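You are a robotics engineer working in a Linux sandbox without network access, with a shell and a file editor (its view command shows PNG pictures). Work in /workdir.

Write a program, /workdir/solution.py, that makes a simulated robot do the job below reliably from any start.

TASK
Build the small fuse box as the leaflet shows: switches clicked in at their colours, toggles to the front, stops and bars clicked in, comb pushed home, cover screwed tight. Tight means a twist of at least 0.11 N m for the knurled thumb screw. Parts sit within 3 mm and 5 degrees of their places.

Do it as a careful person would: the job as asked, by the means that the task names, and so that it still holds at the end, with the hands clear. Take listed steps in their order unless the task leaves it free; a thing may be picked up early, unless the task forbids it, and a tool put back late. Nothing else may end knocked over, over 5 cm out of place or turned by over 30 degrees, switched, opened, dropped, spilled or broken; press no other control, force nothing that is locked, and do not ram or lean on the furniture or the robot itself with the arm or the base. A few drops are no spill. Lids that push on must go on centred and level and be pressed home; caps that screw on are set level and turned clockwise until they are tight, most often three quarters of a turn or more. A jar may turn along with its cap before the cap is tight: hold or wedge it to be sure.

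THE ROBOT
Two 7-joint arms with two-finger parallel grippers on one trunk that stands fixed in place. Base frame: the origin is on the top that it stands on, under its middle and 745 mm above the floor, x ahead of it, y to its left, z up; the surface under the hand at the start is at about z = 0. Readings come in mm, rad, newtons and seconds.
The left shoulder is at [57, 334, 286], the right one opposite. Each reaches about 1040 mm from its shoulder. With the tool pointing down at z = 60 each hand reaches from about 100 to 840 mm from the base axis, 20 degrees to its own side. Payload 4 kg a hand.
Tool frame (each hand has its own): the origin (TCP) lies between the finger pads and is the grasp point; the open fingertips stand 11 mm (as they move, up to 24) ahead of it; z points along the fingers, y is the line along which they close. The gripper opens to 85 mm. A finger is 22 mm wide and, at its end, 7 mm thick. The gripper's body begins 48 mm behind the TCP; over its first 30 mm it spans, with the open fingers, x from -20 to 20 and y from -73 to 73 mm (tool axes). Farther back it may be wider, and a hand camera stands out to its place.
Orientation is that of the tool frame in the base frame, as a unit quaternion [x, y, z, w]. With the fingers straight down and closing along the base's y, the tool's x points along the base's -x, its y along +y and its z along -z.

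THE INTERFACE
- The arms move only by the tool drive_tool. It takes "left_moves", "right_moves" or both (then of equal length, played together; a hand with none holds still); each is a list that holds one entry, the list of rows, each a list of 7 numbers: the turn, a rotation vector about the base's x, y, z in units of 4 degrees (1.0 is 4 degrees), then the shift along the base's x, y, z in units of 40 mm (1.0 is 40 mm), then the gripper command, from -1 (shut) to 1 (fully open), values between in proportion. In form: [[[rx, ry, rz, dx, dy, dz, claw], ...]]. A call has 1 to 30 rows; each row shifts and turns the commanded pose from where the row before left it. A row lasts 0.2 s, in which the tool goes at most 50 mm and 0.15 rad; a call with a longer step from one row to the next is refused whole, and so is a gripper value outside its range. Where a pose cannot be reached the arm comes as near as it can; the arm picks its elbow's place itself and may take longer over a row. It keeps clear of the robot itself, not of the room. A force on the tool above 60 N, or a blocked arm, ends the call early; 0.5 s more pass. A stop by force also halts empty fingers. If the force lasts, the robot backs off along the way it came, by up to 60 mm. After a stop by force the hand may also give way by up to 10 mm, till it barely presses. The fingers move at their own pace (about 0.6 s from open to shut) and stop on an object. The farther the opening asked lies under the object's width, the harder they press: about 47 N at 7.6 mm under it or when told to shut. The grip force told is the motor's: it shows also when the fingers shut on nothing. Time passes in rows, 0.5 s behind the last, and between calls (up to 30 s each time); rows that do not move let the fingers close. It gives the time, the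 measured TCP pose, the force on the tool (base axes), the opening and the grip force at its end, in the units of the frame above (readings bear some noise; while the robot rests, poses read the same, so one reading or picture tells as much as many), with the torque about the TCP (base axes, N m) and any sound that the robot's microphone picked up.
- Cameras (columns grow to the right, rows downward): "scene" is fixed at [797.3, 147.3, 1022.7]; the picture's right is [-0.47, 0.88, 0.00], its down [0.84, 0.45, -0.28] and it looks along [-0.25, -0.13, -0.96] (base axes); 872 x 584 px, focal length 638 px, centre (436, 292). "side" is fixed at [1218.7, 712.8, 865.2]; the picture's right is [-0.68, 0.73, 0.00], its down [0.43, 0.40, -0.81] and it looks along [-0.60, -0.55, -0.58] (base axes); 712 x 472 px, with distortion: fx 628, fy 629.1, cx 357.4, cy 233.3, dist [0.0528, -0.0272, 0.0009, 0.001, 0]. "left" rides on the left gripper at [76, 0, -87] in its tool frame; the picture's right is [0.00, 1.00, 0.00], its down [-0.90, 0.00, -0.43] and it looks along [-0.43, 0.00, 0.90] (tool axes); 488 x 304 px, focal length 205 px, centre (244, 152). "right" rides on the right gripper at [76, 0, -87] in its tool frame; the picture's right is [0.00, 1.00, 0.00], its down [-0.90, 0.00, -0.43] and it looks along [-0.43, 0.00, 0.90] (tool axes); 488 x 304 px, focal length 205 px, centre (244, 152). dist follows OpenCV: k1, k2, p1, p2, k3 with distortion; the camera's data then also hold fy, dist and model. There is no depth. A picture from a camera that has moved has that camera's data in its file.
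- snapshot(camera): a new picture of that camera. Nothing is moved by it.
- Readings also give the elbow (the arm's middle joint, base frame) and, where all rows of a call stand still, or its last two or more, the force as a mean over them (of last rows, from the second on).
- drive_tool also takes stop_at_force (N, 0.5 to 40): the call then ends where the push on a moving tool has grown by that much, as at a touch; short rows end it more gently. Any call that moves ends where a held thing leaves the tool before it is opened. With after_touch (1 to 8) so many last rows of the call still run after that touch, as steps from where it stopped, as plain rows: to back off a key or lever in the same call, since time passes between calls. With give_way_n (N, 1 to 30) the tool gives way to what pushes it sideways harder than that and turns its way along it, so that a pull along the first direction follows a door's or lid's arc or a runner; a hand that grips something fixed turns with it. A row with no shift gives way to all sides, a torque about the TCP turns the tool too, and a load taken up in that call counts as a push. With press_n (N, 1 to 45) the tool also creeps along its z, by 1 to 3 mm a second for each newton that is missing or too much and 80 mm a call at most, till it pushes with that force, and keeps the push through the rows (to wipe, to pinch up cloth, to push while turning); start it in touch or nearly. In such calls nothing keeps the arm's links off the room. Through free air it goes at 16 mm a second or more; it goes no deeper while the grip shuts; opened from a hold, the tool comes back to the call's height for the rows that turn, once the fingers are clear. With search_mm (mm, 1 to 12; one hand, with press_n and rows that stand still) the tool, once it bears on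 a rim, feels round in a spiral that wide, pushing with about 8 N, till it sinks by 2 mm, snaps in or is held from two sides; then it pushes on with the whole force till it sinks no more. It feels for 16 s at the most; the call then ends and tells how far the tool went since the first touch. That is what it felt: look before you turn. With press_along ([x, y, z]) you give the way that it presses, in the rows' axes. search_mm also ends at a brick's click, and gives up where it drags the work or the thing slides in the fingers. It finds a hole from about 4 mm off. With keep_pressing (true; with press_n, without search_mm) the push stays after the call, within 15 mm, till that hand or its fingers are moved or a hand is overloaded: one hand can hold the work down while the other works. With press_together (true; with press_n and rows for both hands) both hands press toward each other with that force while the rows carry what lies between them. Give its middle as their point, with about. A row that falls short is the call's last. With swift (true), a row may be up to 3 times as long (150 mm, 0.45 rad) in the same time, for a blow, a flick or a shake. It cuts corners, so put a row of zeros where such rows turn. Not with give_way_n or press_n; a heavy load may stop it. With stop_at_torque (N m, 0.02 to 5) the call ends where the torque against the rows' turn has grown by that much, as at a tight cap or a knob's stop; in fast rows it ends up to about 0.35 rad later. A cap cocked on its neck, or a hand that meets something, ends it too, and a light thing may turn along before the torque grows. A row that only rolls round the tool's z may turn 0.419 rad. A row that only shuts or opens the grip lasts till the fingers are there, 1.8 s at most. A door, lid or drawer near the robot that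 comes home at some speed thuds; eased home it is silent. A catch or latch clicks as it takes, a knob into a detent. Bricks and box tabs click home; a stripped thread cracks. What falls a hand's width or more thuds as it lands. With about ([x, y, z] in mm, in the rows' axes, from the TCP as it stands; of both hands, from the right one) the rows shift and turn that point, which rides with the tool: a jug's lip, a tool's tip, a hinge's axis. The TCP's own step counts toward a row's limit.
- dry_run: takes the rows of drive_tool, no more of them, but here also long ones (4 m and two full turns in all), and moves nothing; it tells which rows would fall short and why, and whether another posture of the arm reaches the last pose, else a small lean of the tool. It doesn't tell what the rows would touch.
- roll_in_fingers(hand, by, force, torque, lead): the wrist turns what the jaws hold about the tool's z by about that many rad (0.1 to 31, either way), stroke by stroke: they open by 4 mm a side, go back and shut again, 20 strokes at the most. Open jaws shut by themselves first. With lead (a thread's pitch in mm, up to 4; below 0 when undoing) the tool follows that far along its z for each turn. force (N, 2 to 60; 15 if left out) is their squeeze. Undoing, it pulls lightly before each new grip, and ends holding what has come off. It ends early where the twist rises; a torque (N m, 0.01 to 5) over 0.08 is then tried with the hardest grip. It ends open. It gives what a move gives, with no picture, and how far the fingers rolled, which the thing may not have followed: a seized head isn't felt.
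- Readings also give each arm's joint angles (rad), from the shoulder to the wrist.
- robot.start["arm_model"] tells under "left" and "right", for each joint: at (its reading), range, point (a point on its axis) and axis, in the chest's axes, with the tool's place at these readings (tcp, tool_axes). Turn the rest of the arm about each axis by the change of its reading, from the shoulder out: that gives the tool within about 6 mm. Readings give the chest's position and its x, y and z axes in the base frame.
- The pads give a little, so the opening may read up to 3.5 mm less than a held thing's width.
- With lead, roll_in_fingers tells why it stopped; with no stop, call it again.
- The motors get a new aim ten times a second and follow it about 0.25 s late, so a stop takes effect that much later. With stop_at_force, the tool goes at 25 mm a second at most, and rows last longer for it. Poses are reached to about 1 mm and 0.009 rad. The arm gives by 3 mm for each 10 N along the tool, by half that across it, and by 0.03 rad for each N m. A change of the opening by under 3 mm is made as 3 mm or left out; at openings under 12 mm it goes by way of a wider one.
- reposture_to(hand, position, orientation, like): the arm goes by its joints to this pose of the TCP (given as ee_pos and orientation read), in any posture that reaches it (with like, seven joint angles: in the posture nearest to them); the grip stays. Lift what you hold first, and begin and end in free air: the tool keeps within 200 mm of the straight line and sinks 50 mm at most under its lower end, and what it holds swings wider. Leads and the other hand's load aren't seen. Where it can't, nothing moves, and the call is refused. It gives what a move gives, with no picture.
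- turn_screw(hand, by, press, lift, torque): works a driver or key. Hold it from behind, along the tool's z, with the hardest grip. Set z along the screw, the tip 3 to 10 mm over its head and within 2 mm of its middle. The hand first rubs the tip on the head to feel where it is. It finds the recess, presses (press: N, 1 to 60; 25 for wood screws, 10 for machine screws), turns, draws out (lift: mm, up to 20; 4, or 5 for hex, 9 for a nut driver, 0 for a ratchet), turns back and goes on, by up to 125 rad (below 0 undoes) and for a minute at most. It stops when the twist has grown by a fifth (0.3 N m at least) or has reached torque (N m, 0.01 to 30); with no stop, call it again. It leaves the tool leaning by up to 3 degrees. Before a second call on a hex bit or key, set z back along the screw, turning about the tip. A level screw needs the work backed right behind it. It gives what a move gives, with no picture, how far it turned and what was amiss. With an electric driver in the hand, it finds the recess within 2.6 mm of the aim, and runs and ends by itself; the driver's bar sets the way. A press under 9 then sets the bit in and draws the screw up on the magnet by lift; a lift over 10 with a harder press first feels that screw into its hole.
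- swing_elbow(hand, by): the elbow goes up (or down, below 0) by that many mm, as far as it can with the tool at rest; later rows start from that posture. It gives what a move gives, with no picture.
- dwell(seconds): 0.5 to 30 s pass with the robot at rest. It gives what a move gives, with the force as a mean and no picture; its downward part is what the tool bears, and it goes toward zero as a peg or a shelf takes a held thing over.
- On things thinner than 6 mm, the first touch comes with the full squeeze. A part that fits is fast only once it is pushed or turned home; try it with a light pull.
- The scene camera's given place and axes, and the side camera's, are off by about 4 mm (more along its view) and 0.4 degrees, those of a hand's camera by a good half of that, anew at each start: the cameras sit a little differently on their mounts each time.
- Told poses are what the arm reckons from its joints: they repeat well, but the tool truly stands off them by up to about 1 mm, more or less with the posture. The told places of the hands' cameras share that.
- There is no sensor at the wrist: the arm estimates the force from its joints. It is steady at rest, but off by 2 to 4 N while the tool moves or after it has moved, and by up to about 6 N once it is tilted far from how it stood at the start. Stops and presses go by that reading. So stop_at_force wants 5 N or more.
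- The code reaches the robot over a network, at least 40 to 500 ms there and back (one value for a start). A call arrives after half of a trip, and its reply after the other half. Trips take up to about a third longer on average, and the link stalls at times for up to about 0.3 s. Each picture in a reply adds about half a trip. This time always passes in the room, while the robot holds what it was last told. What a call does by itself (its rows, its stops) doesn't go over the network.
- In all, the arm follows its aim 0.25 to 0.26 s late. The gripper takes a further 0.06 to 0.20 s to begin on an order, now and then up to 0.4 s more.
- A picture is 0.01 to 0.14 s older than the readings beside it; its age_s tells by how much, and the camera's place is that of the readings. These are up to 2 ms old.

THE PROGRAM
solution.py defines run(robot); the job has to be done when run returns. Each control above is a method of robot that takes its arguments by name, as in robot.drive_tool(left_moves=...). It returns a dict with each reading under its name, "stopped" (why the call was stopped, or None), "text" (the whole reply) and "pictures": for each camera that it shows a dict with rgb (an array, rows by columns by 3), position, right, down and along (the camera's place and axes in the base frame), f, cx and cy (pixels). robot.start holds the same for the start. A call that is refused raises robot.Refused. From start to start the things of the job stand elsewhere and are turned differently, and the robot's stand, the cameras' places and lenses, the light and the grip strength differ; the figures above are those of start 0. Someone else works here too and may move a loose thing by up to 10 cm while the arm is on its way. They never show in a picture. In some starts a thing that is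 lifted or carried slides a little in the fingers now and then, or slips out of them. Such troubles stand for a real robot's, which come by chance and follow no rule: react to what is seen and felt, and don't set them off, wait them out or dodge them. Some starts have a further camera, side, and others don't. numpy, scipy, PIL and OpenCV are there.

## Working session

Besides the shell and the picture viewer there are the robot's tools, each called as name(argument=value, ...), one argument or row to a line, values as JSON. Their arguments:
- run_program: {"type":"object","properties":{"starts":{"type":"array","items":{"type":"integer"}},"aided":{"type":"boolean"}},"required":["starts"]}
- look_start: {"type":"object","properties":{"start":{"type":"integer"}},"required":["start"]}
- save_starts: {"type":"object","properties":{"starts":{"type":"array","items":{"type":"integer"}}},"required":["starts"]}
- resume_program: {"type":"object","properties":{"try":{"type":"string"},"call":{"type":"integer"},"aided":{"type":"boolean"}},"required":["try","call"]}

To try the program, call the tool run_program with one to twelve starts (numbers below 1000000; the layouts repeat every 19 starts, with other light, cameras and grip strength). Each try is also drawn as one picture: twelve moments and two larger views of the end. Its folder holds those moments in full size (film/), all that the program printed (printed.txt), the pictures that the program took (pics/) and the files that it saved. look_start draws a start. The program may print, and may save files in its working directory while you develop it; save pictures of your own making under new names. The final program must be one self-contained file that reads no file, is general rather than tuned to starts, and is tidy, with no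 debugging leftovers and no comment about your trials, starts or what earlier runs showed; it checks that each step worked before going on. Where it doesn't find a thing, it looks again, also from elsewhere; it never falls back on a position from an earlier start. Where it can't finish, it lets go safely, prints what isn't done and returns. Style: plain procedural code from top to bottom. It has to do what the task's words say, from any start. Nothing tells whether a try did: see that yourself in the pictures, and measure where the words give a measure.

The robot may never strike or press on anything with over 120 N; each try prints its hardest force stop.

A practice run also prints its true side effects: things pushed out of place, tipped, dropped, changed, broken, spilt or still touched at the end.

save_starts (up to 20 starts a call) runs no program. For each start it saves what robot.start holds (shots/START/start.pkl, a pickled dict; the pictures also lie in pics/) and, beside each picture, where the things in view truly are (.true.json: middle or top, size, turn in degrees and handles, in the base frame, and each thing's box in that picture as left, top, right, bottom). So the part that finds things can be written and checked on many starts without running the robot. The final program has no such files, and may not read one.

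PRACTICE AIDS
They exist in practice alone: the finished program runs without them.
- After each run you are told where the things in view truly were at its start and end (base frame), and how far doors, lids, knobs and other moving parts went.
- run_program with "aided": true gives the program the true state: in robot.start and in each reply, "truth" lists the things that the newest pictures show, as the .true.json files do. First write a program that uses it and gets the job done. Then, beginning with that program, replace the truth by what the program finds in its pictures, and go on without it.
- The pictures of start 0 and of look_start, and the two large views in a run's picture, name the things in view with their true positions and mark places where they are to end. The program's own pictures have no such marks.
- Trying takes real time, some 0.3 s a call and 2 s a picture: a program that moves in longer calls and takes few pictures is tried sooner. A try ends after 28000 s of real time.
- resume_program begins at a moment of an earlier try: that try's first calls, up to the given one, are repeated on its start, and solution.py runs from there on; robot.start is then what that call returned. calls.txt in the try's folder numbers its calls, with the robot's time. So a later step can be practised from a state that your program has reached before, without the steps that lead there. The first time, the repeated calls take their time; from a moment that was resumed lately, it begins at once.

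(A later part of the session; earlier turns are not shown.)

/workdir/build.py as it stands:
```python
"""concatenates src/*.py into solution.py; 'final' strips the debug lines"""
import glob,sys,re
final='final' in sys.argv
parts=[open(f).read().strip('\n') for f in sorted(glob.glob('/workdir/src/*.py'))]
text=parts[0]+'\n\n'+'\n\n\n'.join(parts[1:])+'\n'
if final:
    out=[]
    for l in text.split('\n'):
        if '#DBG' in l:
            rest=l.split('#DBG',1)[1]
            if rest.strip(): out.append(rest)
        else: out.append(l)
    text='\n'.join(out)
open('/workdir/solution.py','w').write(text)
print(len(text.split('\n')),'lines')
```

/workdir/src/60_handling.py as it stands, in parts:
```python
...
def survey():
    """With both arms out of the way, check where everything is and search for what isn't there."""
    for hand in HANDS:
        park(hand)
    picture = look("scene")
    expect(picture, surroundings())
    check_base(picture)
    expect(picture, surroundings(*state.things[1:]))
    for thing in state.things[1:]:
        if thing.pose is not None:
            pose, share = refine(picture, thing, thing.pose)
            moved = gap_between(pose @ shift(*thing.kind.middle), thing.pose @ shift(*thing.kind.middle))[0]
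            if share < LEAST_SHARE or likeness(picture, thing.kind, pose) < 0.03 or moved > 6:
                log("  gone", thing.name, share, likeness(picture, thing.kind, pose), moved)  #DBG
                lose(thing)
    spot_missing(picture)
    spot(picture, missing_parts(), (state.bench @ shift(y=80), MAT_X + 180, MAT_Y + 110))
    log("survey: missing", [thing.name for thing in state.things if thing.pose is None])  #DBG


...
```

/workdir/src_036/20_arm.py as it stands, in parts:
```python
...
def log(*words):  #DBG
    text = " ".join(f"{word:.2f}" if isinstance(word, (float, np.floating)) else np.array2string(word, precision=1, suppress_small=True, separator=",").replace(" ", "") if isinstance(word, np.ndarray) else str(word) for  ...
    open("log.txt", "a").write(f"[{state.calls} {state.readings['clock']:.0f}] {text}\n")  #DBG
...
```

resume_program(
  try="037_start72",
  call=502,
)

```text
start 72: the program crashed; ended at 845 s after 36 calls; force stops 0; side effects: none; picture: runs/040_start72/film.png
truly, at the start (base frame, mm): fuse box base middle [443.0, -60.0, 46.0], turned 90.0 degrees; busbar comb middle [554.0, -395.0, 16.0], turned 90.0 degrees; fuse box cover middle [407.0, -350.0, 43.0], turned 90.0 degrees; main switch middle [467.0, 175.0, 46.0], turned 90.0 degrees; earth trip middle [467.0, 243.0, 46.0], turned 90.0 degrees; orange breaker middle [350.0, 115.0, 46.0], turned 90.0 degrees; yellow breaker middle [350.0, 165.0, 46.0], turned 90.0 degrees; yellow breaker middle [467.0, 115.0, 46.0], turned 90.0 degrees; orange breaker middle [350.0, 265.0, 46.0], turned 90.0 degrees; purple breaker middle [350.0, 215.0, 46.0], turned 90.0 degrees; purple breaker middle [350.0, 315.0, 46.0], turned 90.0 degrees; rail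 end stop middle [446.0, 315.0, 26.0], turned 180.0 degrees; rail end stop middle [488.0, 315.0, 26.0], turned 180.0 degrees; neutral bar middle [555.0, 155.0, 20.0], turned 90.0 degrees; earth bar middle [546.0, 280.0, 16.0], turned 93.0 degrees; knurled thumb screw middle [560.0, -270.0, 22.0], turned 148.0 degrees
truly, at the end (base frame, mm): fuse box base middle [443.0, -61.0, 46.0], turned 90.0 degrees; busbar comb middle [555.0, -395.0, 16.0], turned 90.0 degrees; fuse box cover middle [407.0, -350.0, 43.0], turned 90.0 degrees; main switch middle [438.0, -133.0, 72.0], turned 90.0 degrees; earth trip middle [438.0, -97.0, 72.0], turned 90.0 degrees; orange breaker middle [438.0, -70.0, 72.0], turned 90.0 degrees; yellow breaker middle [438.0, -34.0, 72.0], turned 90.0 degrees; yellow breaker middle [438.0, -52.0, 72.0], turned 90.0 degrees; orange breaker middle [438.0, -16.0, 72.0], turned 90.0 degrees; purple breaker middle [438.0, 2.0, 72.0], turned 90.0 degrees; purple breaker middle [438.0, 20.0, 72.0], turned 90.0 degrees; rail end stop middle [438.0, 33.0, 52.0], turned -90.0 degrees; rail end stop middle [438.0, -156.0, 52.0], turned 90.0 degrees; neutral bar middle [367.0, -111.0, 44.0], turned 90.0 degrees; earth bar middle [384.0, -21.0, 42.0], turned -90.0 degrees; knurled thumb screw middle [572.0, -258.0, 20.0], turned -180.0 degrees
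record 0.5 /workdir/runs/037_start72 502 756.5 756.6
Traceback (most recent call last):
  File "solution.py", line 2158, in run
    return resume(robot)  #DBG
  File "<string>", line 39, in resume
  File "solution.py", line 2086, in install
    look_again(thing)
    ~~~~~~~~~~^^^^^^^
  File "solution.py", line 1667, in look_again
    for distance in (215, 280)[thing.kind.big:]:
                    ~~~~~~~~~~^^^^^^^^^^^^^^^^^
TypeError: slice indices must be integers or None or have an __index__ method
```

```bash
cd /workdir && python - <<'E'
def sub(f,a,b):
    s=open(f).read(); assert s.count(a)==1,(f,a,s.count(a)); open(f,'w').write(s.replace(a,b))
sub('src/60_handling.py',"for distance in (215, 280)[thing.kind.big:]:","for distance in (280,) if thing.kind.big else (215, 280):")
E
python build.py; cut -c1-170 runs/040_start72/log.txt | grep -v tumbled | tail -14; echo; grep -v -E "tumbled|  base|rests" runs/039_start65/log.txt | cut -c1-150 | head -50; echo "{'resume':37,'more':2}" > dev/test.txt
```

```text
2168 lines
[503 757]   spot scene green bar [505.6,65.3,21.8] -0.32 up 1.00 share 0.49 like 0.15
[503 757]   spot scene green bar [106.1,551.1,12.] 63.01 up -0.00 share 0.00 like 0.30
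[503 757]   spot scene screw [275.,546.7,18.] 14.00 up 1.00 share 0.08 like 0.19
[503 757]   spot scene screw [465.3,541.5,18.] 13.04 up 1.00 share 0.26 like 0.17
[503 757]   spot scene green bar [168.5,546.5,15.8] 0.27 up 1.00 share 0.23 like 0.15
[503 757]   spot scene green bar [324.,547.8,15.8] 0.73 up 1.00 share 0.10 like 0.15
[503 757]   spot scene green bar [226.,552.1,15.8] 32.90 up 1.00 share 0.04 like 0.11
[503 757] survey: missing ['green bar', 'screw', 'holder']
[519 797] inspect [369.2,-23.3,158.8] ['green bar'] 3
[533 832] inspect [562.6,-270.1,22.] ['screw'] 3
[533 832] ===== green bar cpu 15.83 MB 265
[533 832]   face grips 2990 16 12.12
[533 832] plan right cost 12.12 grip 80.00 False tool [384.1,-21.3,178.2] 0.12 lean 0.30
[538 845]   askew [385.3,-21.,47.4] share 0.22

[424 762] resumed /workdir/runs/037_start65 7
[425 762]   spot scene purple switch [403.1,-57.,48.] 2.55 up 1.00 share 0.37 like 0.26
[425 762]   spot scene purple switch [321.6,648.3,42.] -87.62 up 1.00 share 0.12 like 0.34
[425 762]   spot scene purple switch [593.5,648.4,42.] 96.95 up 1.00 share 0.05 like 0.26
[425 762]   spot scene purple switch [404.2,650.4,42.] -79.70 up 1.00 share 0.07 like 0.27
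[425 762]   spot scene purple switch [231.2,646.1,42.] -87.69 up 1.00 share 0.26 like 0.31
[425 762]   spot scene purple switch [501.6,644.8,47.6] -54.12 up 0.00 share 0.13 like 0.23
[425 762] survey: missing ['purple switch', 'holder', 'holder']
[439 793] inspect [376.6,101.7,186.5] ['purple switch'] 3
[439 793] ===== purple switch cpu 14.18 MB 227
[439 793]   face grips 3458 533 9.06
[439 793] plan left cost 9.06 grip 17.60 False tool [408.7,-34.7,206.2] -92.75 lean 41.56
[444 819]   askew [407.7,-53.5,47.6] share 0.84
[444 819]   face grips 3458 532 8.57
[444 819] plan left cost 8.57 grip 17.60 False tool [408.6,-34.7,206.2] -93.22 lean 41.59
[448 834]   near [0.,-0.,-0.] 0.12 share 0.83 wide 33.60
[453 842]   gripped 17.60 F [-0.6,0.8,1.9] err [-0.3,-0.3,0.1]
[455 845]   hold [0.3,-0.1,0.6] [-0.,0.1,-0.] share 1.08 firm 0.91 px 0.84  w 17.60
[455 845] put down at [453.,243.,51.6] 135.23 z row [0.,1.,-0.] tool z [-0.,0.,-90.]
[463 866] plan left cost 4.58 grip 17.60 False tool [465.2,254.5,184.7] -134.77 lean 38.00
[467 873]   spot left purple switch [452.,242.4,51.6] 135.41 up -0.00 share 0.95 like 0.44
[467 873] plan left cost 4.26 grip 17.60 False tool [463.7,254.4,184.7] -134.59 lean 38.00
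[473 883]   near [0.1,-0.3,-0.] 0.03 share 0.93 wide 33.60
[478 891]   gripped 17.60 F [-0.1,0.4,0.8] err [-0.5,0.5,-0.3]
[480 894]   hold [-0.,0.6,0.1] [0.,0.,0.] share 0.87 firm 0.70 px 0.12  w 17.60
[480 894] put down at [353.,241.,46.] -44.77 z row [-0.,-0.,1.] tool z [-49.9,-50.3,-55.4]
[481 894]   * reposture_to stopped (left hand): the held thing left the tool; the commanded pose is now the measured  [] 
[481 904] DROPPED purple switch [396.,258.2,153.] kit [63.8,-184.8,142.5] []
[487 914] survey: missing ['holder', 'holder']
[487 914] plan left cost 0.91 grip 45 True tool [452.8,234.1,192.5] 70.44 lean 0.08
[490 927]   spot left purple switch [455.,237.8,46.] -109.47 up 1.00 share 0.84 like 0.38
[490 927] plan left cost 0.01 grip 45 True tool [453.6,234.,192.5] 70.53 lean 0.09
[496 936]   near [0.1,0.,-0.1] 0.13 share 0.88 wide 61
[501 943]   gripped 44.60 F [-0.6,1.2,1.5] err [-0.7,-0.3,0.1]
[503 946]   hold [-0.3,-0.6,-0.3] [-0.,-0.1,-0.1] share 0.96 firm 0.79 px 0.64  w 44.60
[508 952]   hold [-0.4,-0.9,-0.5] [-0.,-0.1,-0.] share 0.91 firm 0.74 px 1.05  w 44.60
[513 961]   lined up [-0.1,0.1,0.2] 0.18
[516 965]   down [0.5,0.3,1.5] [1.8,-0.2,-0.2]
[518 966]   * drive_tool None ['snap'] 
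[518 967]   push -104.8:-0 -104.5:9 -103.5:18 ['snap'] [-1.3,2.,17.5]
[522 972]   sits [0.2,0.,-0.] 0.06 share 0.77
[522 972] END 8 cpu 49.34
```

```bash
cd /workdir && sed -i 's/MAT_X + 180, MAT_Y + 110/MAT_X + 130, MAT_Y + 110/' src/60_handling.py && python build.py && cat > dev/brief.sh <<'E'
#!/bin/bash
# condensed log
grep -v -E "tumbled|  base|rests|spot scene|  hold|  near|lined|  down|  push|stroke|snap|gripped|  spot" /workdir/runs/$1/log.txt | cut -c1-${3:-130} | head -${2:-40}
E
chmod +x dev/brief.sh
```

```text
2168 lines
```

resume_program(
  try="037_start72",
  call=502,
)

```text
start 72: the program ran to its end; ended at 1956 s after 535 calls; force stops 0; side effects: none; picture: runs/041_start72/film.png
truly, at the start (base frame, mm): fuse box base middle [443.0, -60.0, 46.0], turned 90.0 degrees; busbar comb middle [554.0, -395.0, 16.0], turned 90.0 degrees; fuse box cover middle [407.0, -350.0, 43.0], turned 90.0 degrees; main switch middle [467.0, 175.0, 46.0], turned 90.0 degrees; earth trip middle [467.0, 243.0, 46.0], turned 90.0 degrees; orange breaker middle [350.0, 115.0, 46.0], turned 90.0 degrees; yellow breaker middle [350.0, 165.0, 46.0], turned 90.0 degrees; yellow breaker middle [467.0, 115.0, 46.0], turned 90.0 degrees; orange breaker middle [350.0, 265.0, 46.0], turned 90.0 degrees; purple breaker middle [350.0, 215.0, 46.0], turned 90.0 degrees; purple breaker middle [350.0, 315.0, 46.0], turned 90.0 degrees; rail end stop middle [446.0, 315.0, 26.0], turned 180.0 degrees; rail end stop middle [488.0, 315.0, 26.0], turned 180.0 degrees; neutral bar middle [555.0, 155.0, 20.0], turned 90.0 degrees; earth bar middle [546.0, 280.0, 16.0], turned 93.0 degrees; knurled thumb screw middle [560.0, -270.0, 22.0], turned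 148.0 degrees
truly, at the end (base frame, mm): fuse box base middle [443.0, -61.0, 46.0], turned 90.0 degrees; busbar comb middle [482.0, -35.0, 56.0], turned 90.0 degrees; fuse box cover middle [407.0, -350.0, 43.0], turned 90.0 degrees; main switch middle [438.0, -133.0, 72.0], turned 90.0 degrees; earth trip middle [438.0, -97.0, 72.0], turned 90.0 degrees; orange breaker middle [438.0, -70.0, 72.0], turned 90.0 degrees; yellow breaker middle [438.0, -34.0, 72.0], turned 90.0 degrees; yellow breaker middle [438.0, -52.0, 72.0], turned 90.0 degrees; orange breaker middle [438.0, -16.0, 72.0], turned 90.0 degrees; purple breaker middle [438.0, 2.0, 72.0], turned 90.0 degrees; purple breaker middle [438.0, 20.0, 72.0], turned 90.0 degrees; rail end stop middle [438.0, 33.0, 52.0], turned -90.0 degrees; rail end stop middle [438.0, -156.0, 52.0], turned 90.0 degrees; neutral bar middle [367.0, -111.0, 44.0], turned 90.0 degrees; earth bar middle [367.0, -11.0, 44.0], turned 90.0 degrees; knurled thumb screw middle [572.0, -258.0, 20.0], turned -180.0 degrees
record 0.5 /workdir/runs/037_start72 502 756.5 756.6
```

resume_program(
  try="037_start58",
  call=178,
)

```text
start 58: the program ran to its end; ended at 523 s after 121 calls; force stops 0; side effects: none; picture: runs/042_start58/film.png
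truly, at the start (base frame, mm): fuse box base middle [455.0, -69.0, 46.0], turned -178.0 degrees; busbar comb middle [554.0, -395.0, 16.0], turned 90.0 degrees; fuse box cover middle [407.0, -350.0, 43.0], turned 90.0 degrees; main switch middle [467.0, 175.0, 46.0], turned 90.0 degrees; earth trip middle [467.0, 243.0, 46.0], turned 90.0 degrees; orange breaker middle [350.0, 115.0, 46.0], turned 90.0 degrees; yellow breaker middle [350.0, 165.0, 46.0], turned 90.0 degrees; yellow breaker middle [467.0, 115.0, 46.0], turned 90.0 degrees; orange breaker middle [350.0, 265.0, 46.0], turned 90.0 degrees; purple breaker middle [350.0, 215.0, 46.0], turned 90.0 degrees; purple breaker middle [350.0, 315.0, 46.0], turned 90.0 degrees; rail end stop middle [446.0, 315.0, 26.0], turned 180.0 degrees; rail end stop middle [488.0, 315.0, 26.0], turned 180.0 degrees; neutral bar middle [555.0, 155.0, 20.0], turned 90.0 degrees; earth bar middle [562.0, 261.0, 16.0], turned 96.0 degrees; knurled thumb screw middle [560.0, -285.0, 23.0], turned 90.0 degrees
truly, at the end (base frame, mm): fuse box base middle [454.0, -69.0, 46.0], turned -178.0 degrees; busbar comb middle [554.0, -395.0, 16.0], turned 90.0 degrees; fuse box cover middle [407.0, -352.0, 43.0], turned 91.0 degrees; main switch middle [526.0, -72.0, 72.0], turned -178.0 degrees; earth trip middle [491.0, -73.0, 72.0], turned -178.0 degrees; orange breaker middle [464.0, -74.0, 72.0], turned -178.0 degrees; yellow breaker middle [428.0, -75.0, 72.0], turned -177.0 degrees; yellow breaker middle [446.0, -75.0, 72.0], turned -178.0 degrees; orange breaker middle [350.0, 265.0, 46.0], turned 90.0 degrees; purple breaker middle [350.0, 215.0, 46.0], turned 90.0 degrees; purple breaker middle [350.0, 315.0, 46.0],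 turned 90.0 degrees; rail end stop middle [446.0, 315.0, 26.0], turned 180.0 degrees; rail end stop middle [488.0, 315.0, 26.0], turned 180.0 degrees; neutral bar middle [555.0, 155.0, 20.0], turned 90.0 degrees; earth bar middle [562.0, 261.0, 16.0], turned 96.0 degrees; knurled thumb screw middle [560.0, -285.0, 23.0], turned 90.0 degrees
record 0.8000000000000114 /workdir/runs/037_start58 178 299.5 299.6
```

```bash
cd /workdir && dev/brief.sh 041_start72 90 125; echo; dev/brief.sh 042_start58 24
```

```text
[502 757] resumed /workdir/runs/037_start72 11
[503 757]   gone screw 0.36 -0.29 3.78
[503 757]   gone holder 0.29 0.03 1.86
[503 757] survey: missing ['green bar', 'screw', 'holder']
[519 798] inspect [369.2,-23.3,158.8] ['green bar'] 3
[531 830] inspect [562.6,-270.1,22.] ['screw'] 3
[531 830] ===== green bar cpu 16.14 MB 271
[531 830]   face grips 2990 10 12.13
[531 830] plan right cost 12.13 grip 80.00 False tool [383.8,-21.2,175.5] 0.03 lean 0.43
[536 844]   askew [385.2,-21.,44.5] share 0.70
[536 844]   face grips 2990 10 11.63
[536 844] plan right cost 11.63 grip 80.00 False tool [383.8,-21.1,175.5] 0.03 lean 0.56
[558 890] inspect [385.2,-21.,44.5] ['green bar'] 3
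[558 890]   face grips 2990 2 16.12
[558 890] plan right cost 16.12 grip 80.00 False tool [376.4,-21.7,177.2] -0.26 lean 0.92
[563 905]   askew [386.9,-21.9,42.2] share 0.82
[563 905]   face grips 2990 2 15.93
[563 905] plan right cost 15.93 grip 80.00 False tool [376.4,-21.6,177.1] -0.06 lean 1.02
[582 940] inspect [386.9,-21.9,42.2] ['green bar'] 3
[582 940] plan right cost 11.10 grip 80 False tool [380.9,-22.,171.7] -179.45 lean 13.53
[585 954]   askew [384.4,-21.7,41.3] share 0.74
[585 954]   face grips 2990 0 inf
[585 954] no plan 1
[599 996] inspect [384.4,-21.7,41.3] ['green bar'] 3
[599 996] plan right cost 10.72 grip 80 False tool [381.8,-21.7,171.7] 0.07 lean 9.53
[604 1009]   askew [384.2,-22.,40.9] share 0.80
[604 1009] plan right cost 10.52 grip 80 False tool [381.9,-21.9,171.5] 0.09 lean 9.24
[615 1028] put down at [448.,146.,16.] 90.26 z row [0.,1.,-0.] tool z [63.6,0.3,-63.6]
[622 1048] plan left cost 5.55 grip 80 False tool [455.8,145.2,142.4] 0.26 lean 38.00
[631 1073] plan left cost 4.66 grip 80 False tool [454.6,147.,142.2] 0.88 lean 37.98
[644 1094] put down at [498.,195.,19.8] 135.26 z row [0.,0.,1.] tool z [-49.9,-50.4,-55.4]
[649 1116] plan left cost 0.90 grip 7.80 True tool [496.8,194.,161.6] -44.74 lean 0.08
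[654 1126] plan left cost 0.41 grip 7.80 True tool [498.7,195.6,161.6] -44.53 lean 0.08
[687 1168]   sits [0.1,0.1,-0.] 0.11 share 0.93
[687 1168] ===== comb cpu 77.89 MB 271
[687 1168] plan right cost 1.30 grip 11.80 True tool [562.8,-395.9,157.1] -89.79 lean 0.08
[696 1189] plan right cost 0.42 grip 11.80 True tool [559.9,-396.1,157.1] -89.82 lean 0.08
[709 1206]   * reposture_to stopped (right hand): the held thing left the tool; the commanded pose is now the measured ['thud
[709 1209] DROPPED comb [536.2,-107.5,160.4] kit [-46.6,-90.6,149.9] ['thud']
[715 1224] survey: missing ['holder']
[715 1224]   face grips 2776 263 11.58
[715 1224] plan right cost 11.58 grip 13.90 False tool [638.3,-166.1,142.5] 98.87 lean 60.00
[733 1280] inspect [628.9,-105.8,16.5] ['comb'] 3
[733 1280]   face grips 2776 899 10.58
[733 1280] plan right cost 10.58 grip 13.90 False tool [626.8,-106.3,150.6] -81.14 lean 30.00
[736 1297]   askew [627.8,-107.1,16.4] share 0.79
[736 1297]   face grips 2776 905 10.29
[736 1297] plan right cost 10.29 grip 13.90 False tool [627.6,-106.2,150.6] -81.22 lean 30.00
[758 1344] inspect [627.8,-107.1,16.4] ['comb'] 3
[758 1344]   face grips 2776 907 10.58
[758 1344] plan right cost 10.58 grip 13.90 False tool [628.,-107.6,150.6] -80.91 lean 30.00
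[763 1364]   askew [626.4,-105.1,16.5] share 0.74
[763 1364]   face grips 2776 895 10.29
[763 1364] plan right cost 10.29 grip 13.90 False tool [626.5,-105.9,150.6] -81.14 lean 30.00
[774 1385] put down at [384.,273.,74.8] 145.49 z row [-1.,0.,-0.] tool z [-55.4,54.9,-45.]
[781 1407] plan left cost 5.55 grip 11.80 False tool [401.9,284.7,205.6] 45.26 lean 52.00
[798 1457] inspect [383.,273.6,74.8] ['comb'] 3
[798 1457] plan left cost 5.15 grip 11.80 False tool [390.6,293.7,208.] 41.40 lean 38.00
[803 1475]   askew [378.2,277.1,74.8] share 0.93
[803 1475] plan left cost 4.66 grip 11.80 False tool [388.7,293.7,208.] 41.33 lean 38.01
[830 1528] inspect [378.3,277.2,74.8] ['comb'] 3
[830 1528] plan right cost 1.30 grip 11.80 True tool [323.2,228.4,157.1] 44.98 lean 0.08
[837 1548]   askew [324.7,223.7,15.9] share 0.95
[837 1548] plan right cost 0.42 grip 11.80 True tool [320.8,227.6,157.1] 44.66 lean 0.08
[851 1565]   * reposture_to stopped (right hand): the held thing left the tool; the commanded pose is now the measured [] 
[851 1570] DROPPED comb [462.2,59.5,159.9] kit [122.3,-18.6,148.2] []
[857 1583] survey: missing ['holder']
[857 1583] plan right cost 1.31 grip 11.80 True tool [486.4,112.8,157.1] 166.75 lean 0.08
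[862 1593]   face grips 2776 251 11.18
[862 1593] plan right cost 11.18 grip 11.70 False tool [434.8,122.8,152.5] 166.92 lean 45.01
[866 1606]   face grips 2776 252 10.80
[866 1606] plan right cost 10.80 grip 11.70 False tool [435.,122.9,152.5] 166.47 lean 45.00
[879 1631] put down at [449.,299.,74.8] -34.51 z row [1.,-0.,0.] tool z [-0.3,63.6,-63.6]
[887 1654] plan left cost 5.55 grip 11.80 False tool [443.7,328.3,203.6] 90.26 lean 60.00
[896 1672] plan left cost 4.98 grip 11.80 False tool [453.4,265.9,203.6] 71.41 lean 60.01
[917 1712] inspect [449.6,237.3,74.8] ['comb'] 3
[917 1712]   face grips 2776 218 11.50
[917 1712] plan left cost 11.50 grip 11.70 False tool [530.,330.3,156.] 8.39 lean 30.00
[922 1732]   askew [532.7,325.5,16.] share 0.89
[922 1732]   face grips 2776 220 11.00
[922 1732] plan left cost 11.00 grip 11.70 False tool [528.8,330.5,156.] 8.64 lean 30.00
[935 1756] put down at [559.,314.,74.8] -34.51 z row [1.,-0.,0.] tool z [-0.3,77.9,-45.]
[942 1780] plan left cost 5.15 grip 11.80 False tool [552.5,342.4,203.6] 90.26 lean 60.00
[948 1791] plan left cost 4.87 grip 11.80 False tool [560.2,292.3,203.7] 86.59 lean 59.99
[953 1797]   face grips 2776 672 8.59
[953 1797] plan left cost 8.59 grip 13.90 False tool [540.5,227.9,258.2] 82.57 lean 0.08
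[958 1817] plan left cost 5.15 grip 11.80 False tool [556.7,295.3,207.9] 87.32 lean 38.02
[961 1822] plan left cost 5.12 grip 11.80 False tool [559.,334.4,208.] 85.20 lean 37.99
[965 1830] plan left cost 4.69 grip 11.80 False tool [556.7,331.6,207.9] 91.12 lean 38.05
[976 1847] put down at [510.,264.,15.9] 90.26 z row [0.,0.,1.] tool z [0.3,-70.9,-55.4]

[178 300] resumed /workdir/runs/037_start58 3
[179 300] survey: missing ['holder', 'holder']
[179 300] ===== yellow switch cpu 3.67 MB 174
[179 300]   face grips 3458 9 10.73
[179 300] plan left cost 0.90 grip 45 True tool [466.7,119.5,192.5] -89.91 lean 0.08
[184 311]   face grips 3458 9 10.33
[184 311] plan left cost 0.01 grip 45 True tool [467.6,118.9,192.5] -89.56 lean 0.08
[216 360]   sits [-0.1,0.2,-0.] 0.14 share 0.73
[216 360] ===== yellow switch cpu 12.97 MB 174
[216 360]   face grips 3458 7 10.34
[216 360] plan left cost 10.34 grip 68.50 False tool [297.3,-176.7,148.5] -4.04 lean 0.08
[220 366]   face grips 3458 6 9.84
[220 366] plan left cost 9.84 grip 68.50 False tool [297.1,-175.9,148.5] -3.89 lean 0.08
[231 385] put down at [461.,164.,17.8] -32.57 z row [1.,-0.,0.] tool z [-0.,0.,-90.]
[238 404] plan left cost 4.75 grip 45 False tool [461.7,195.3,149.7] -89.72 lean 38.00
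[241 415] plan left cost 4.26 grip 45 False tool [461.9,194.9,149.8] -88.98 lean 38.01
[250 431] put down at [461.,164.,46.] 90.28 z row [0.,0.,1.] tool z [0.3,-70.9,-55.4]
[256 455] plan left cost 0.27 grip 45 True tool [461.8,167.2,192.5] 90.28 lean 0.08
[259 461] plan left cost 0.01 grip 45 True tool [461.2,166.1,192.5] 90.27 lean 0.08
[294 515]   sits [-0.2,0.,-0.] 0.34 share 0.61
[294 515] END 5 cpu 34.51
```

```bash
cd /workdir; ls; cat build.py; wc -l src/*.py; cat dev/test.txt; ls runs | tail -20
```

```text
build.py
cam.py
dev
lay.py
log.txt
mont.py
pics
runs
shots
solution.py
src
src_023
src_024
src_034
src_036
start0
"""concatenates src/*.py into solution.py; 'final' strips the debug lines"""
import glob,sys,re
final='final' in sys.argv
parts=[open(f).read().strip('\n') for f in sorted(glob.glob('/workdir/src/*.py'))]
text=parts[0]+'\n\n'+'\n\n\n'.join(parts[1:])+'\n'
if final:
    out=[]
    for l in text.split('\n'):
        if '#DBG' in l:
            rest=l.split('#DBG',1)[1]
            if rest.strip(): out.append(rest)
        else: out.append(l)
    text='\n'.join(out)
open('/workdir/solution.py','w').write(text)
print(len(text.split('\n')),'lines')
    10 src/00_head.py
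    26 src/05_colours.py
    69 src/10_geometry.py
   168 src/20_arm.py
    16 src/25_debug.py
   170 src/30_shapes.py
   263 src/35_parts.py
   235 src/40_pictures.py
   350 src/45_finding.py
   248 src/50_planning.py
   215 src/60_handling.py
   314 src/65_fasten.py
    61 src/70_job.py
  2145 total
{'resume':37,'more':2}
034_start44
034_start47
034_start51
034_start54
034_start56
035_start41
036_start41
037_start58
037_start59
037_start62
037_start64
037_start65
037_start67
037_start69
037_start72
038_start58
039_start65
040_start72
041_start72
042_start58
```

```bash
cd /workdir; echo '{}' > dev/test.txt; cp -r src src_042; cat src/00_head.py src/05_colours.py src/10_geometry.py src/20_arm.py src/25_debug.py src/30_shapes.py
```

```text
"""Builds the small fuse box as its leaflet shows."""

import re
from functools import cache
from types import SimpleNamespace

import cv2
import numpy as np
from scipy.spatial.transform import Rotation

# Colours of top faces, as logarithms relative to the mat: brightness, red over green, green over blue;
# then how much each of the three varies. Side faces are darker and paler.
PALETTE = {
    "mat": (0.0, 0.0, 0.0, 0.28, 0.04, 0.045),
    "pad": (-0.35, -0.43, -0.16, 0.28, 0.06, 0.04),
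    "table": (0.45, -0.055, 0.02, 0.22, 0.04, 0.05),
    "white": (0.91, -0.2, -0.21, 0.25, 0.05, 0.05),
    "grey": (0.68, -0.19, -0.2, 0.27, 0.05, 0.05),
    "steel": (0.7, -0.22, -0.24, 0.35, 0.045, 0.045),
    "slate": (0.04, -0.19, -0.22, 0.27, 0.06, 0.06),
    "dark": (-0.3, -0.18, -0.22, 0.35, 0.06, 0.06),
    "red": (0.1, 0.75, -0.17, 0.3, 0.3, 0.07),
    "orange": (0.33, 0.33, 0.35, 0.3, 0.12, 0.28),
    "yellow": (0.48, -0.02, 0.8, 0.25, 0.06, 0.38),
    "purple": (0.25, 0.1, -0.78, 0.27, 0.11, 0.2),
    "blue": (0.05, -0.5, -0.72, 0.33, 0.15, 0.15),
    "green": (-0.02, -0.8, 0.25, 0.33, 0.22, 0.14),
    "brass": (0.3, -0.06, 0.2, 0.5, 0.1, 0.28),
    "copper": (0.25, 0.22, 0.13, 0.5, 0.11, 0.15),
    "wood": (0.35, -0.04, 0.04, 0.33, 0.06, 0.08),
    "mask": (-0.8, -0.12, -0.15, 0.5, 0.08, 0.08),
}
COLOURS = list(PALETTE)
TONES = np.float32(list(PALETTE.values()))
TONES = np.float32([*TONES, *(TONES * [1, 0.8, 0.8, 1.1, 1, 1] - [0.48, 0, 0, 0, 0, 0])])
MAT, PAD, TABLE, MASK = map(COLOURS.index, ("mat", "pad", "table", "mask"))
# ---------------------------------------------------------------- geometry

def turn(vector):
    """Rotation matrix of a rotation vector."""
    return cv2.Rodrigues(np.asarray(vector, float).reshape(3, 1))[0]


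def turn_vector(matrix):
    return Rotation.from_matrix(matrix[:3, :3]).as_rotvec()


def pose_of(matrix=None, place=(0, 0, 0)):
    pose = np.eye(4)
    if matrix is not None:
        pose[:3, :3] = matrix
    pose[:3, 3] = place
    return pose


def shift(x=0.0, y=0.0, z=0.0):
    return pose_of(None, (x, y, z))


def about_x(degrees):
    return pose_of(turn([np.radians(degrees), 0, 0]))


def about_y(degrees):
    return pose_of(turn([0, np.radians(degrees), 0]))


def about_z(degrees):
    return pose_of(turn([0, 0, np.radians(degrees)]))


def inverse(pose):
    back = pose[:3, :3].T
    return pose_of(back, -back @ pose[:3, 3])


def apply(pose, points):
    return np.asarray(points, float) @ pose[:3, :3].T + pose[:3, 3]


def unit(vector):
    return vector / np.maximum(np.linalg.norm(vector, axis=-1, keepdims=True), 1e-12)


def placed(pose, place):
    """The same orientation at another place."""
    return pose_of(pose[:3, :3], place)


def raised(pose, height):
    """The same pose at another height."""
    return placed(pose, (pose[0, 3], pose[1, 3], height))


def gap_between(a, b):
    """Distance in mm and angle in degrees between two poses."""
    angle = np.linalg.norm(turn_vector(a[:3, :3] @ b[:3, :3].T))
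    return np.linalg.norm(a[:3, 3] - b[:3, 3]), np.degrees(angle)


def heading(vector):
    return np.degrees(np.arctan2(vector[1], vector[0]))


POINT_DOWN = about_y(180)
# ---------------------------------------------------------------- the arms

HANDS = ("left", "right")
OPEN = 85.0

state = SimpleNamespace()
state.calls = 0  #DBG


class Dropped(Exception):
    """The held thing has slipped out of the fingers."""


def log(*words):  #DBG
    text = " ".join(f"{word:.2f}" if isinstance(word, (float, np.floating)) else np.array2string(word, precision=1, suppress_small=True, separator=",").replace(" ", "") if isinstance(word, np.ndarray) else str(word) for word in words)  #DBG
    open("log.txt", "a").write(f"[{state.calls} {state.readings['clock']:.0f}] {text}\n")  #DBG
#DBG
#DBG
def command(name, **arguments):
    """One call of the robot; its readings are kept."""
    state.calls += 1  #DBG
    reply = getattr(state.robot, name)(**arguments)
    if reply.get("stopped") or "heard" in reply["text"] or "out of reach" in reply["text"]: log("  *", name, str(reply.get("stopped"))[:90], re.findall(r"heard: (.*)", reply["text"]), "out of reach" * ("out of reach" in reply["text"]))  #DBG
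    state.readings.update(reply)
    state.heard += re.findall(r"heard: (.*)", reply["text"])
    return reply


def tool(hand):
    matrix = Rotation.from_quat(state.readings[hand + "_orientation"]).as_matrix()
    return pose_of(matrix, state.readings[hand + "_ee_pos"])


def joints(hand):
    return np.array(state.readings[hand + "_joint angles"])


def force(hand):
    return np.array(state.readings[hand + "_wrist_force"])


def opening(hand):
    return state.readings[hand + "_grip_width"]


def other(hand):
    return "left" if hand == "right" else "right"


def check_grip(hand):
    if state.held and state.held.hand == hand and (opening(hand) < 1.5 or "left the tool" in state.readings["text"]):
        raise Dropped


def chain(hand, angles):
    """Tool pose, joint points and joint axes of an arm at these joint angles."""
    model = state.arms[hand]
    matrix, offset = np.eye(3), model.chest
    points, axes = [], []
    for point, axis, change in zip(model.point, unit(model.axis), angles - model.at):
        points.append(matrix @ point + offset)
        axes.append(matrix @ axis)
        matrix = matrix @ turn(axis * change)
        offset = points[-1] - matrix @ point
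    return pose_of(matrix @ model.tool_axes.T, matrix @ model.tcp + offset), np.array(points), np.array(axes)


def posture_for(hand, goal):
    """Joint angles for a tool pose with the elbow at its highest, and their strain (0 easy, over 1 at a limit)."""
    model = state.arms[hand]
    upper, fore, last = model.lengths
    wrist = goal[:3, 3] - last * goal[:3, 2] - model.shoulder
    bend = (wrist @ wrist - upper ** 2 - fore ** 2) / (2 * upper * fore)
    if abs(bend) > 0.975:
        return None, np.inf
    bend, swing = np.arccos(bend), np.arctan2(wrist[1], wrist[0])
    lift = np.arctan2(np.hypot(*wrist[:2]), wrist[2]) - np.arctan2(fore * np.sin(bend), upper + fore * np.cos(bend))
    rest = (turn([0, 0, swing]) @ turn([0, lift + bend, 0])).T @ goal[:3, :3] @ model.upright.T
    side = 1 if rest[0, 2] > 0 else -1
    angles = model.signs * [swing, lift, 0, bend, np.arctan2(side * rest[1, 2], side * rest[0, 2]),
                            side * np.arccos(np.clip(rest[2, 2], -1, 1)),
                            np.arctan2(side * rest[2, 1], -side * rest[2, 0])]
    room = np.minimum(angles - model.range[:, 0], model.range[:, 1] - angles)
    tight = np.r_[1 - room / 0.3, 1 - (bend - 0.25) / 0.4, 1 - abs(angles[5]) / 0.4]
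    return angles, np.maximum(tight, 0).sum() + (np.inf if room.min() < 0.04 else 0)


def between(start, goal, step=45.0):
    """Poses on the straight way to the goal, a row apart."""
    rotation, way = turn_vector(goal @ inverse(start)), goal[:3, 3] - start[:3, 3]
    count = int(max(np.linalg.norm(way) / step, np.linalg.norm(rotation) / 0.14)) + 1
    return [pose_of(turn(rotation * part) @ start[:3, :3], start[:3, 3] + way * part)
            for part in np.arange(1, count + 1) / count]


def drive(hand, poses, width=None, **options):
    """Play the poses as rows. Gives the last reply."""
    if width is not None:
        state.width[hand] = width
    claw = float(np.clip(2 * state.width[hand] / OPEN - 1, -1, 1))
    for first in range(0, len(poses), 30):
        rows, last = [], state.aim[hand]
        for pose in poses[first:first + 30]:
            rotation = np.degrees(turn_vector(pose @ inverse(last))) / 4
            rows.append([*map(float, rotation), *map(float, (pose[:3, 3] - last[:3, 3]) / 40), claw])
            last = pose
        reply = command("drive_tool", **{hand + "_moves": [rows]}, **options)
        cut_short = reply["stopped"] or "out of reach" in reply["text"]
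        state.aim[hand] = tool(hand) if cut_short else last
        check_grip(hand)
        if cut_short:
            break
    return reply


def move(hand, *goals, width=None, step=45.0, **options):
    """Go straight from one goal to the next."""
    starts = [state.aim[hand], *goals]
    return drive(hand, [pose for start, goal in zip(starts, goals) for pose in between(start, goal, step)],
                 width, **options)


def settle(hand, goal, width=None, step=45.0):
    """Go to a goal in free air and take out what the arm stands off its aim."""
    move(hand, goal, width=width, step=step)
    for _ in range(2):
        distance, angle = gap_between(tool(hand), goal)
        if distance < 0.5 and angle < 0.3:
            break
        state.aim[hand] = tool(hand)
        move(hand, goal)
    return gap_between(tool(hand), goal)[0] < 2.5


def set_fingers(hand, width):
    return drive(hand, [state.aim[hand]], width)


def reposture(hand, goal):
    """Go by the joints to a pose, in shorter legs where a way is refused. False where it can't be done."""
    start, end, done, leg = joints(hand), posture_for(hand, goal)[0], 0.0, 1.0
    while end is not None and done < 1 and leg > 0.05:
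        part = min(done + leg, 1)
        angles = start + part * (end - start)
        pose = goal if part == 1 else chain(hand, angles)[0]
        try:
            command("reposture_to", hand=hand, position=pose[:3, 3].tolist(), like=angles.tolist(),
                    orientation=Rotation.from_matrix(pose[:3, :3]).as_quat().tolist())
            done = part
        except state.robot.Refused:
            state.calls -= 1; log("REFUSED", done, part)  #DBG
            leg = (part - done) / 2
        state.aim[hand] = tool(hand)
        check_grip(hand)
    return done == 1


def take_over(robot):
    start = robot.start
    state.robot, state.readings, state.heard, state.held, state.arms = robot, dict(start), [], None, {}
    for hand in HANDS:
        model = SimpleNamespace(**{key: np.array(value, float) for key, value in start["arm_model"][hand].items()})
        model.chest, state.arms[hand] = np.array(start["chest position"], float), model
        pose, points, axes = chain(hand, np.zeros(7))
        model.shoulder, model.upright = np.r_[points[0, :2], points[1, 2]], pose[:3, :3]
        model.lengths, model.signs = np.diff(np.r_[points[1::2, 2], pose[2, 3]]), np.sign(axes.sum(axis=1))
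    state.aim = {hand: tool(hand) for hand in HANDS}
    state.width = {hand: OPEN for hand in HANDS}
import os, pickle, time, resource  #DBG
#DBG
#DBG
def dump(camera, data):  #DBG
    record = dict(call=state.calls, camera=camera, data={k: v for k, v in data.items() if k != "rgb"},  #DBG
                  jpg=cv2.imencode(".png", np.asarray(data["rgb"]))[1], mount=dict(state.mount), mat_tones=dict(state.mat_tones),  #DBG
                  readings={k: v for k, v in state.readings.items() if k not in ("pictures", "arm_model")},  #DBG
                  things=[{k: v for k, v in vars(t).items() if k not in ("kind", "views")} for t in state.things], built=list(state.built),  #DBG
                  bench=getattr(state, "bench", None), leaflet=getattr(state, "leaflet", None), held=[t is state.held for t in state.things], lens=state.lens, width=dict(state.width), aim=dict(state.aim))  #DBG
    with open("dump.pkl", "ab") as file:  #DBG
        pickle.dump(record, file)  #DBG
#DBG
#DBG
state.built = []  #DBG
TEST = eval(open("/workdir/dev/test.txt").read())  #DBG
CHANCE = np.random.default_rng(int(time.time() * 1000) % 100000 + os.getpid())  #DBG
# ---------------------------------------------------------------- shapes made of blocks

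MAP_ORIGIN = np.array([200, 900])


def block(colour, x, y, z, frame=None, is_round=False):
    """A box between the given bounds, or the upright cylinder that fills them."""
    bounds = np.array([x, y, z], float)
    pose = shift(*bounds.mean(axis=1))
    return (pose if frame is None else frame @ pose), np.abs(bounds[:, 1] - bounds[:, 0]) / 2, is_round, colour


def disc(colour, x, y, radius, z, frame=None):
    return block(colour, (x - radius, x + radius), (y - radius, y + radius), z, frame, True)


def span(middle, width):
    return middle - width / 2, middle + width / 2


def shape_of(blocks):
    poses, halves, rounds, colours = zip(*blocks)
    return SimpleNamespace(poses=np.array(poses), halves=np.array(halves), rounds=np.array(rounds),
                           colours=np.array([COLOURS.index(colour) for colour in colours]))


def joined(items):
    """One shape in the base frame from (shape, pose) pairs."""
    return SimpleNamespace(poses=np.concatenate([pose @ shape.poses for shape, pose in items]),
                           halves=np.concatenate([shape.halves for shape, _ in items]),
                           rounds=np.concatenate([shape.rounds for shape, _ in items]),
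                           colours=np.concatenate([shape.colours for shape, _ in items]))


def cast(shape, eye, rays):
    """Distance, block number (-1 for none) and surface normal of what each unit ray hits first."""
    offsets = shape.poses[:, :3, 3] - eye
    aside = (offsets ** 2).sum(axis=1)[:, None] - (offsets @ rays.T) ** 2
    blocks, numbers = np.nonzero(aside < (shape.halves ** 2).sum(axis=1)[:, None])
    axes, halves, rounds = shape.poses[blocks, :3, :3], shape.halves[blocks], shape.rounds[blocks]
    start = np.einsum("bi,bij->bj", -offsets, shape.poses[:, :3, :3])[blocks]
    way = np.einsum("pi,pij->pj", rays[numbers], axes) + 1e-12
    enter = (-np.sign(way) * halves - start) / way
    leave = (np.sign(way) * halves - start) / way
    flat = (way[:, :2] ** 2).sum(axis=1)
    nearest = -(start[:, :2] * way[:, :2]).sum(axis=1) / flat
    chord = nearest ** 2 - ((start[:, :2] ** 2).sum(axis=1) - halves[:, 0] ** 2) / flat
    chord = np.sign(chord) * np.sqrt(np.abs(chord))
    enter[rounds, :2], leave[rounds, :2] = (nearest - chord)[rounds, None], (nearest + chord)[rounds, None]
    depth = enter.max(axis=1)
    hits = np.flatnonzero((depth < leave.min(axis=1)) & (depth > 0))
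    hits = hits[np.argsort(-depth[hits])]
    side = enter[hits].argmax(axis=1)
    facing = -np.eye(3)[side] * np.sign(way[hits])
    curved = rounds[hits] & (side < 2)
    facing[curved] = unit((start[hits] + way[hits] * depth[hits, None])[curved] * [1, 1, 0])
    distance, found, normals = np.full(len(rays), 1e6), np.full(len(rays), -1), np.zeros((len(rays), 3))
    distance[numbers[hits]], found[numbers[hits]] = depth[hits], blocks[hits]
    normals[numbers[hits]] = np.einsum("pij,pj->pi", axes[hits], facing)
    return distance, found, normals


def spread(length, spacing):
    """Evenly spread places between -1 and 1 on a stretch of this length."""
    count = max(1, int(round(length / spacing)))
    return (np.arange(count) + 0.5) * 2 / count - 1


def edge_points(shape, eye, spacing):
    """Points on all edges and outlines of the blocks, seen or not: places, directions, block numbers."""
    places, directions, numbers = [], [], []
    for number, (pose, half, is_round) in enumerate(zip(shape.poses, shape.halves, shape.rounds)):
        lines, points, tangents = [], [], []
        if is_round:
            angles = np.pi * spread(max(2 * np.pi * half[0], 8 * spacing), spacing)
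            ring = np.c_[np.cos(angles), np.sin(angles), 0 * angles]
            for level in (1, -1) if half[2] > 0.5 else (1,):
                points.append((ring + [0, 0, level]) * half)
                tangents.append(np.cross([0, 0, 1], ring))
            seen_from = apply(inverse(pose), eye)
            aside = np.arccos(min(1, half[0] / np.hypot(*seen_from[:2])))
            for angle in np.radians(heading(seen_from)) + np.array([aside, -aside]):
                lines.append((2, np.array([np.cos(angle), np.sin(angle), 0])))
        else:
            signs = [(1, -1) if size > 0.5 else (1,) for size in half]
            lines = [(axis, np.roll([0, a, b], axis)) for axis in range(3)
                     for a in signs[(axis + 1) % 3] for b in signs[(axis + 2) % 3]]
        for axis, corner in lines:
            if half[axis] > 0.4 * spacing:
                along = spread(2 * half[axis], spacing)[:, None] * np.eye(3)[axis]
                points.append((corner + along) * half)
                tangents.append(0 * along + np.eye(3)[axis])
        if points:
            places.append(apply(pose, np.concatenate(points)))
            directions.append(np.concatenate(tangents) @ pose[:3, :3].T)
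            numbers.append(np.full(len(places[-1]), number))
    return np.concatenate(places), np.concatenate(directions), np.concatenate(numbers)


def surface_points(shape, count):
    """About so many points spread over the outside: places, normals, the area each stands for, colours."""
    faces = []
    for pose, half, is_round, colour in zip(shape.poses, shape.halves, shape.rounds, shape.colours):
        for axis in (2,) if is_round else range(3):
            area = (np.pi if is_round else 4) * half.prod() / half[axis]
            faces += [(area, pose, half, is_round, colour, axis, side) for side in (1, -1)]
        if is_round:
            faces.append((4 * np.pi * half[0] * half[2], pose, half, True, colour, 0, 0))
    share, columns = sum(face[0] for face in faces) / count, []
    for area, pose, half, is_round, colour, axis, side in faces:
        if area < 0.1 * share:
            continue
        number = int(area / share) + 1
        even, mixed = spread(number, 1), (np.arange(number) * 1.236068 + 1) % 2 - 1
        if is_round:
            ring = np.c_[np.cos(np.pi * mixed), np.sin(np.pi * mixed), 0 * even]
            normals = 0 * ring + [0, 0, side] if side else ring
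            points = normals + (ring * np.sqrt((even[:, None] + 1) / 2) if side else np.outer(even, [0, 0, 1]))
        else:
            normals = np.tile(side * np.eye(3)[axis], (number, 1))
            points = normals.copy()
            points[:, [k for k in np.argsort(-half) if k != axis]] = np.c_[even, mixed]
        columns.append((apply(pose, points * half), normals @ pose[:3, :3].T, np.full(number, area / number),
                        np.full(number, colour)))
    places, normals, areas, colours = map(np.concatenate, zip(*columns))
    outside = ~within(shape, places + 0.05 * normals)
    return SimpleNamespace(places=places[outside], normals=normals[outside], areas=areas[outside],
                           colours=colours[outside])


def within(shape, points, margin=0.0):
    """Which points lie in the shape, or no farther than the margin from it."""
    local = np.abs((points - shape.poses[:, None, :3, 3]) @ shape.poses[:, :3, :3])
    local[shape.rounds, :, 0] = np.linalg.norm(local[shape.rounds, :, :2], axis=2)
    return (local < shape.halves[:, None] + margin).all(axis=2).any(axis=0)


def corners(shape):
    signs = np.indices((2, 2, 2)).reshape(3, -1).T * 2 - 1
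    return np.concatenate([apply(pose, signs * half) for pose, half in zip(shape.poses, shape.halves)])


def outline_points(shape, spacing):
    """Points that stand for the shape when it is tested for room."""
    edges = edge_points(shape, np.array([1e4, 0, 0]), spacing)[0]
    return np.r_[edges, surface_points(shape, len(edges) // 2).places]


def height_map(items, margin=0):
    """How high the (shape, pose) pairs stand at each square millimetre, widened by the margin."""
    image = np.zeros((1800, 1400), np.float32)
    shape = joined(items)
    outlines = corners(shape).reshape(-1, 8, 3)
    for number in np.flatnonzero(shape.rounds & (shape.poses[:, 2, 2] > 0.99)):
        ring = [about_z(45 * corner)[:3, 0] * 1.05 + [0, 0, 1] for corner in range(8)]
        outlines[number] = apply(shape.poses[number], ring * shape.halves[number])
    for outline in outlines[np.argsort(outlines[:, :, 2].max(axis=1))]:
        hull = cv2.convexHull(np.int32(16 * (outline[:, :2] + MAP_ORIGIN)))
        cv2.fillConvexPoly(image, hull, outline[:, 2].max(), shift=4)
    return cv2.dilate(image, cv2.getStructuringElement(cv2.MORPH_ELLIPSE, (2 * margin + 1, 2 * margin + 1)))


def height_at(image, points):
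    columns, rows = np.int32(points[:, :2] + MAP_ORIGIN + 0.5).T
    return image.take(rows * image.shape[1] + columns, mode="clip")


def clearance(image, points):
    """How far the points stay over a height map."""
    return (points[:, 2] - height_at(image, points)).min()
```

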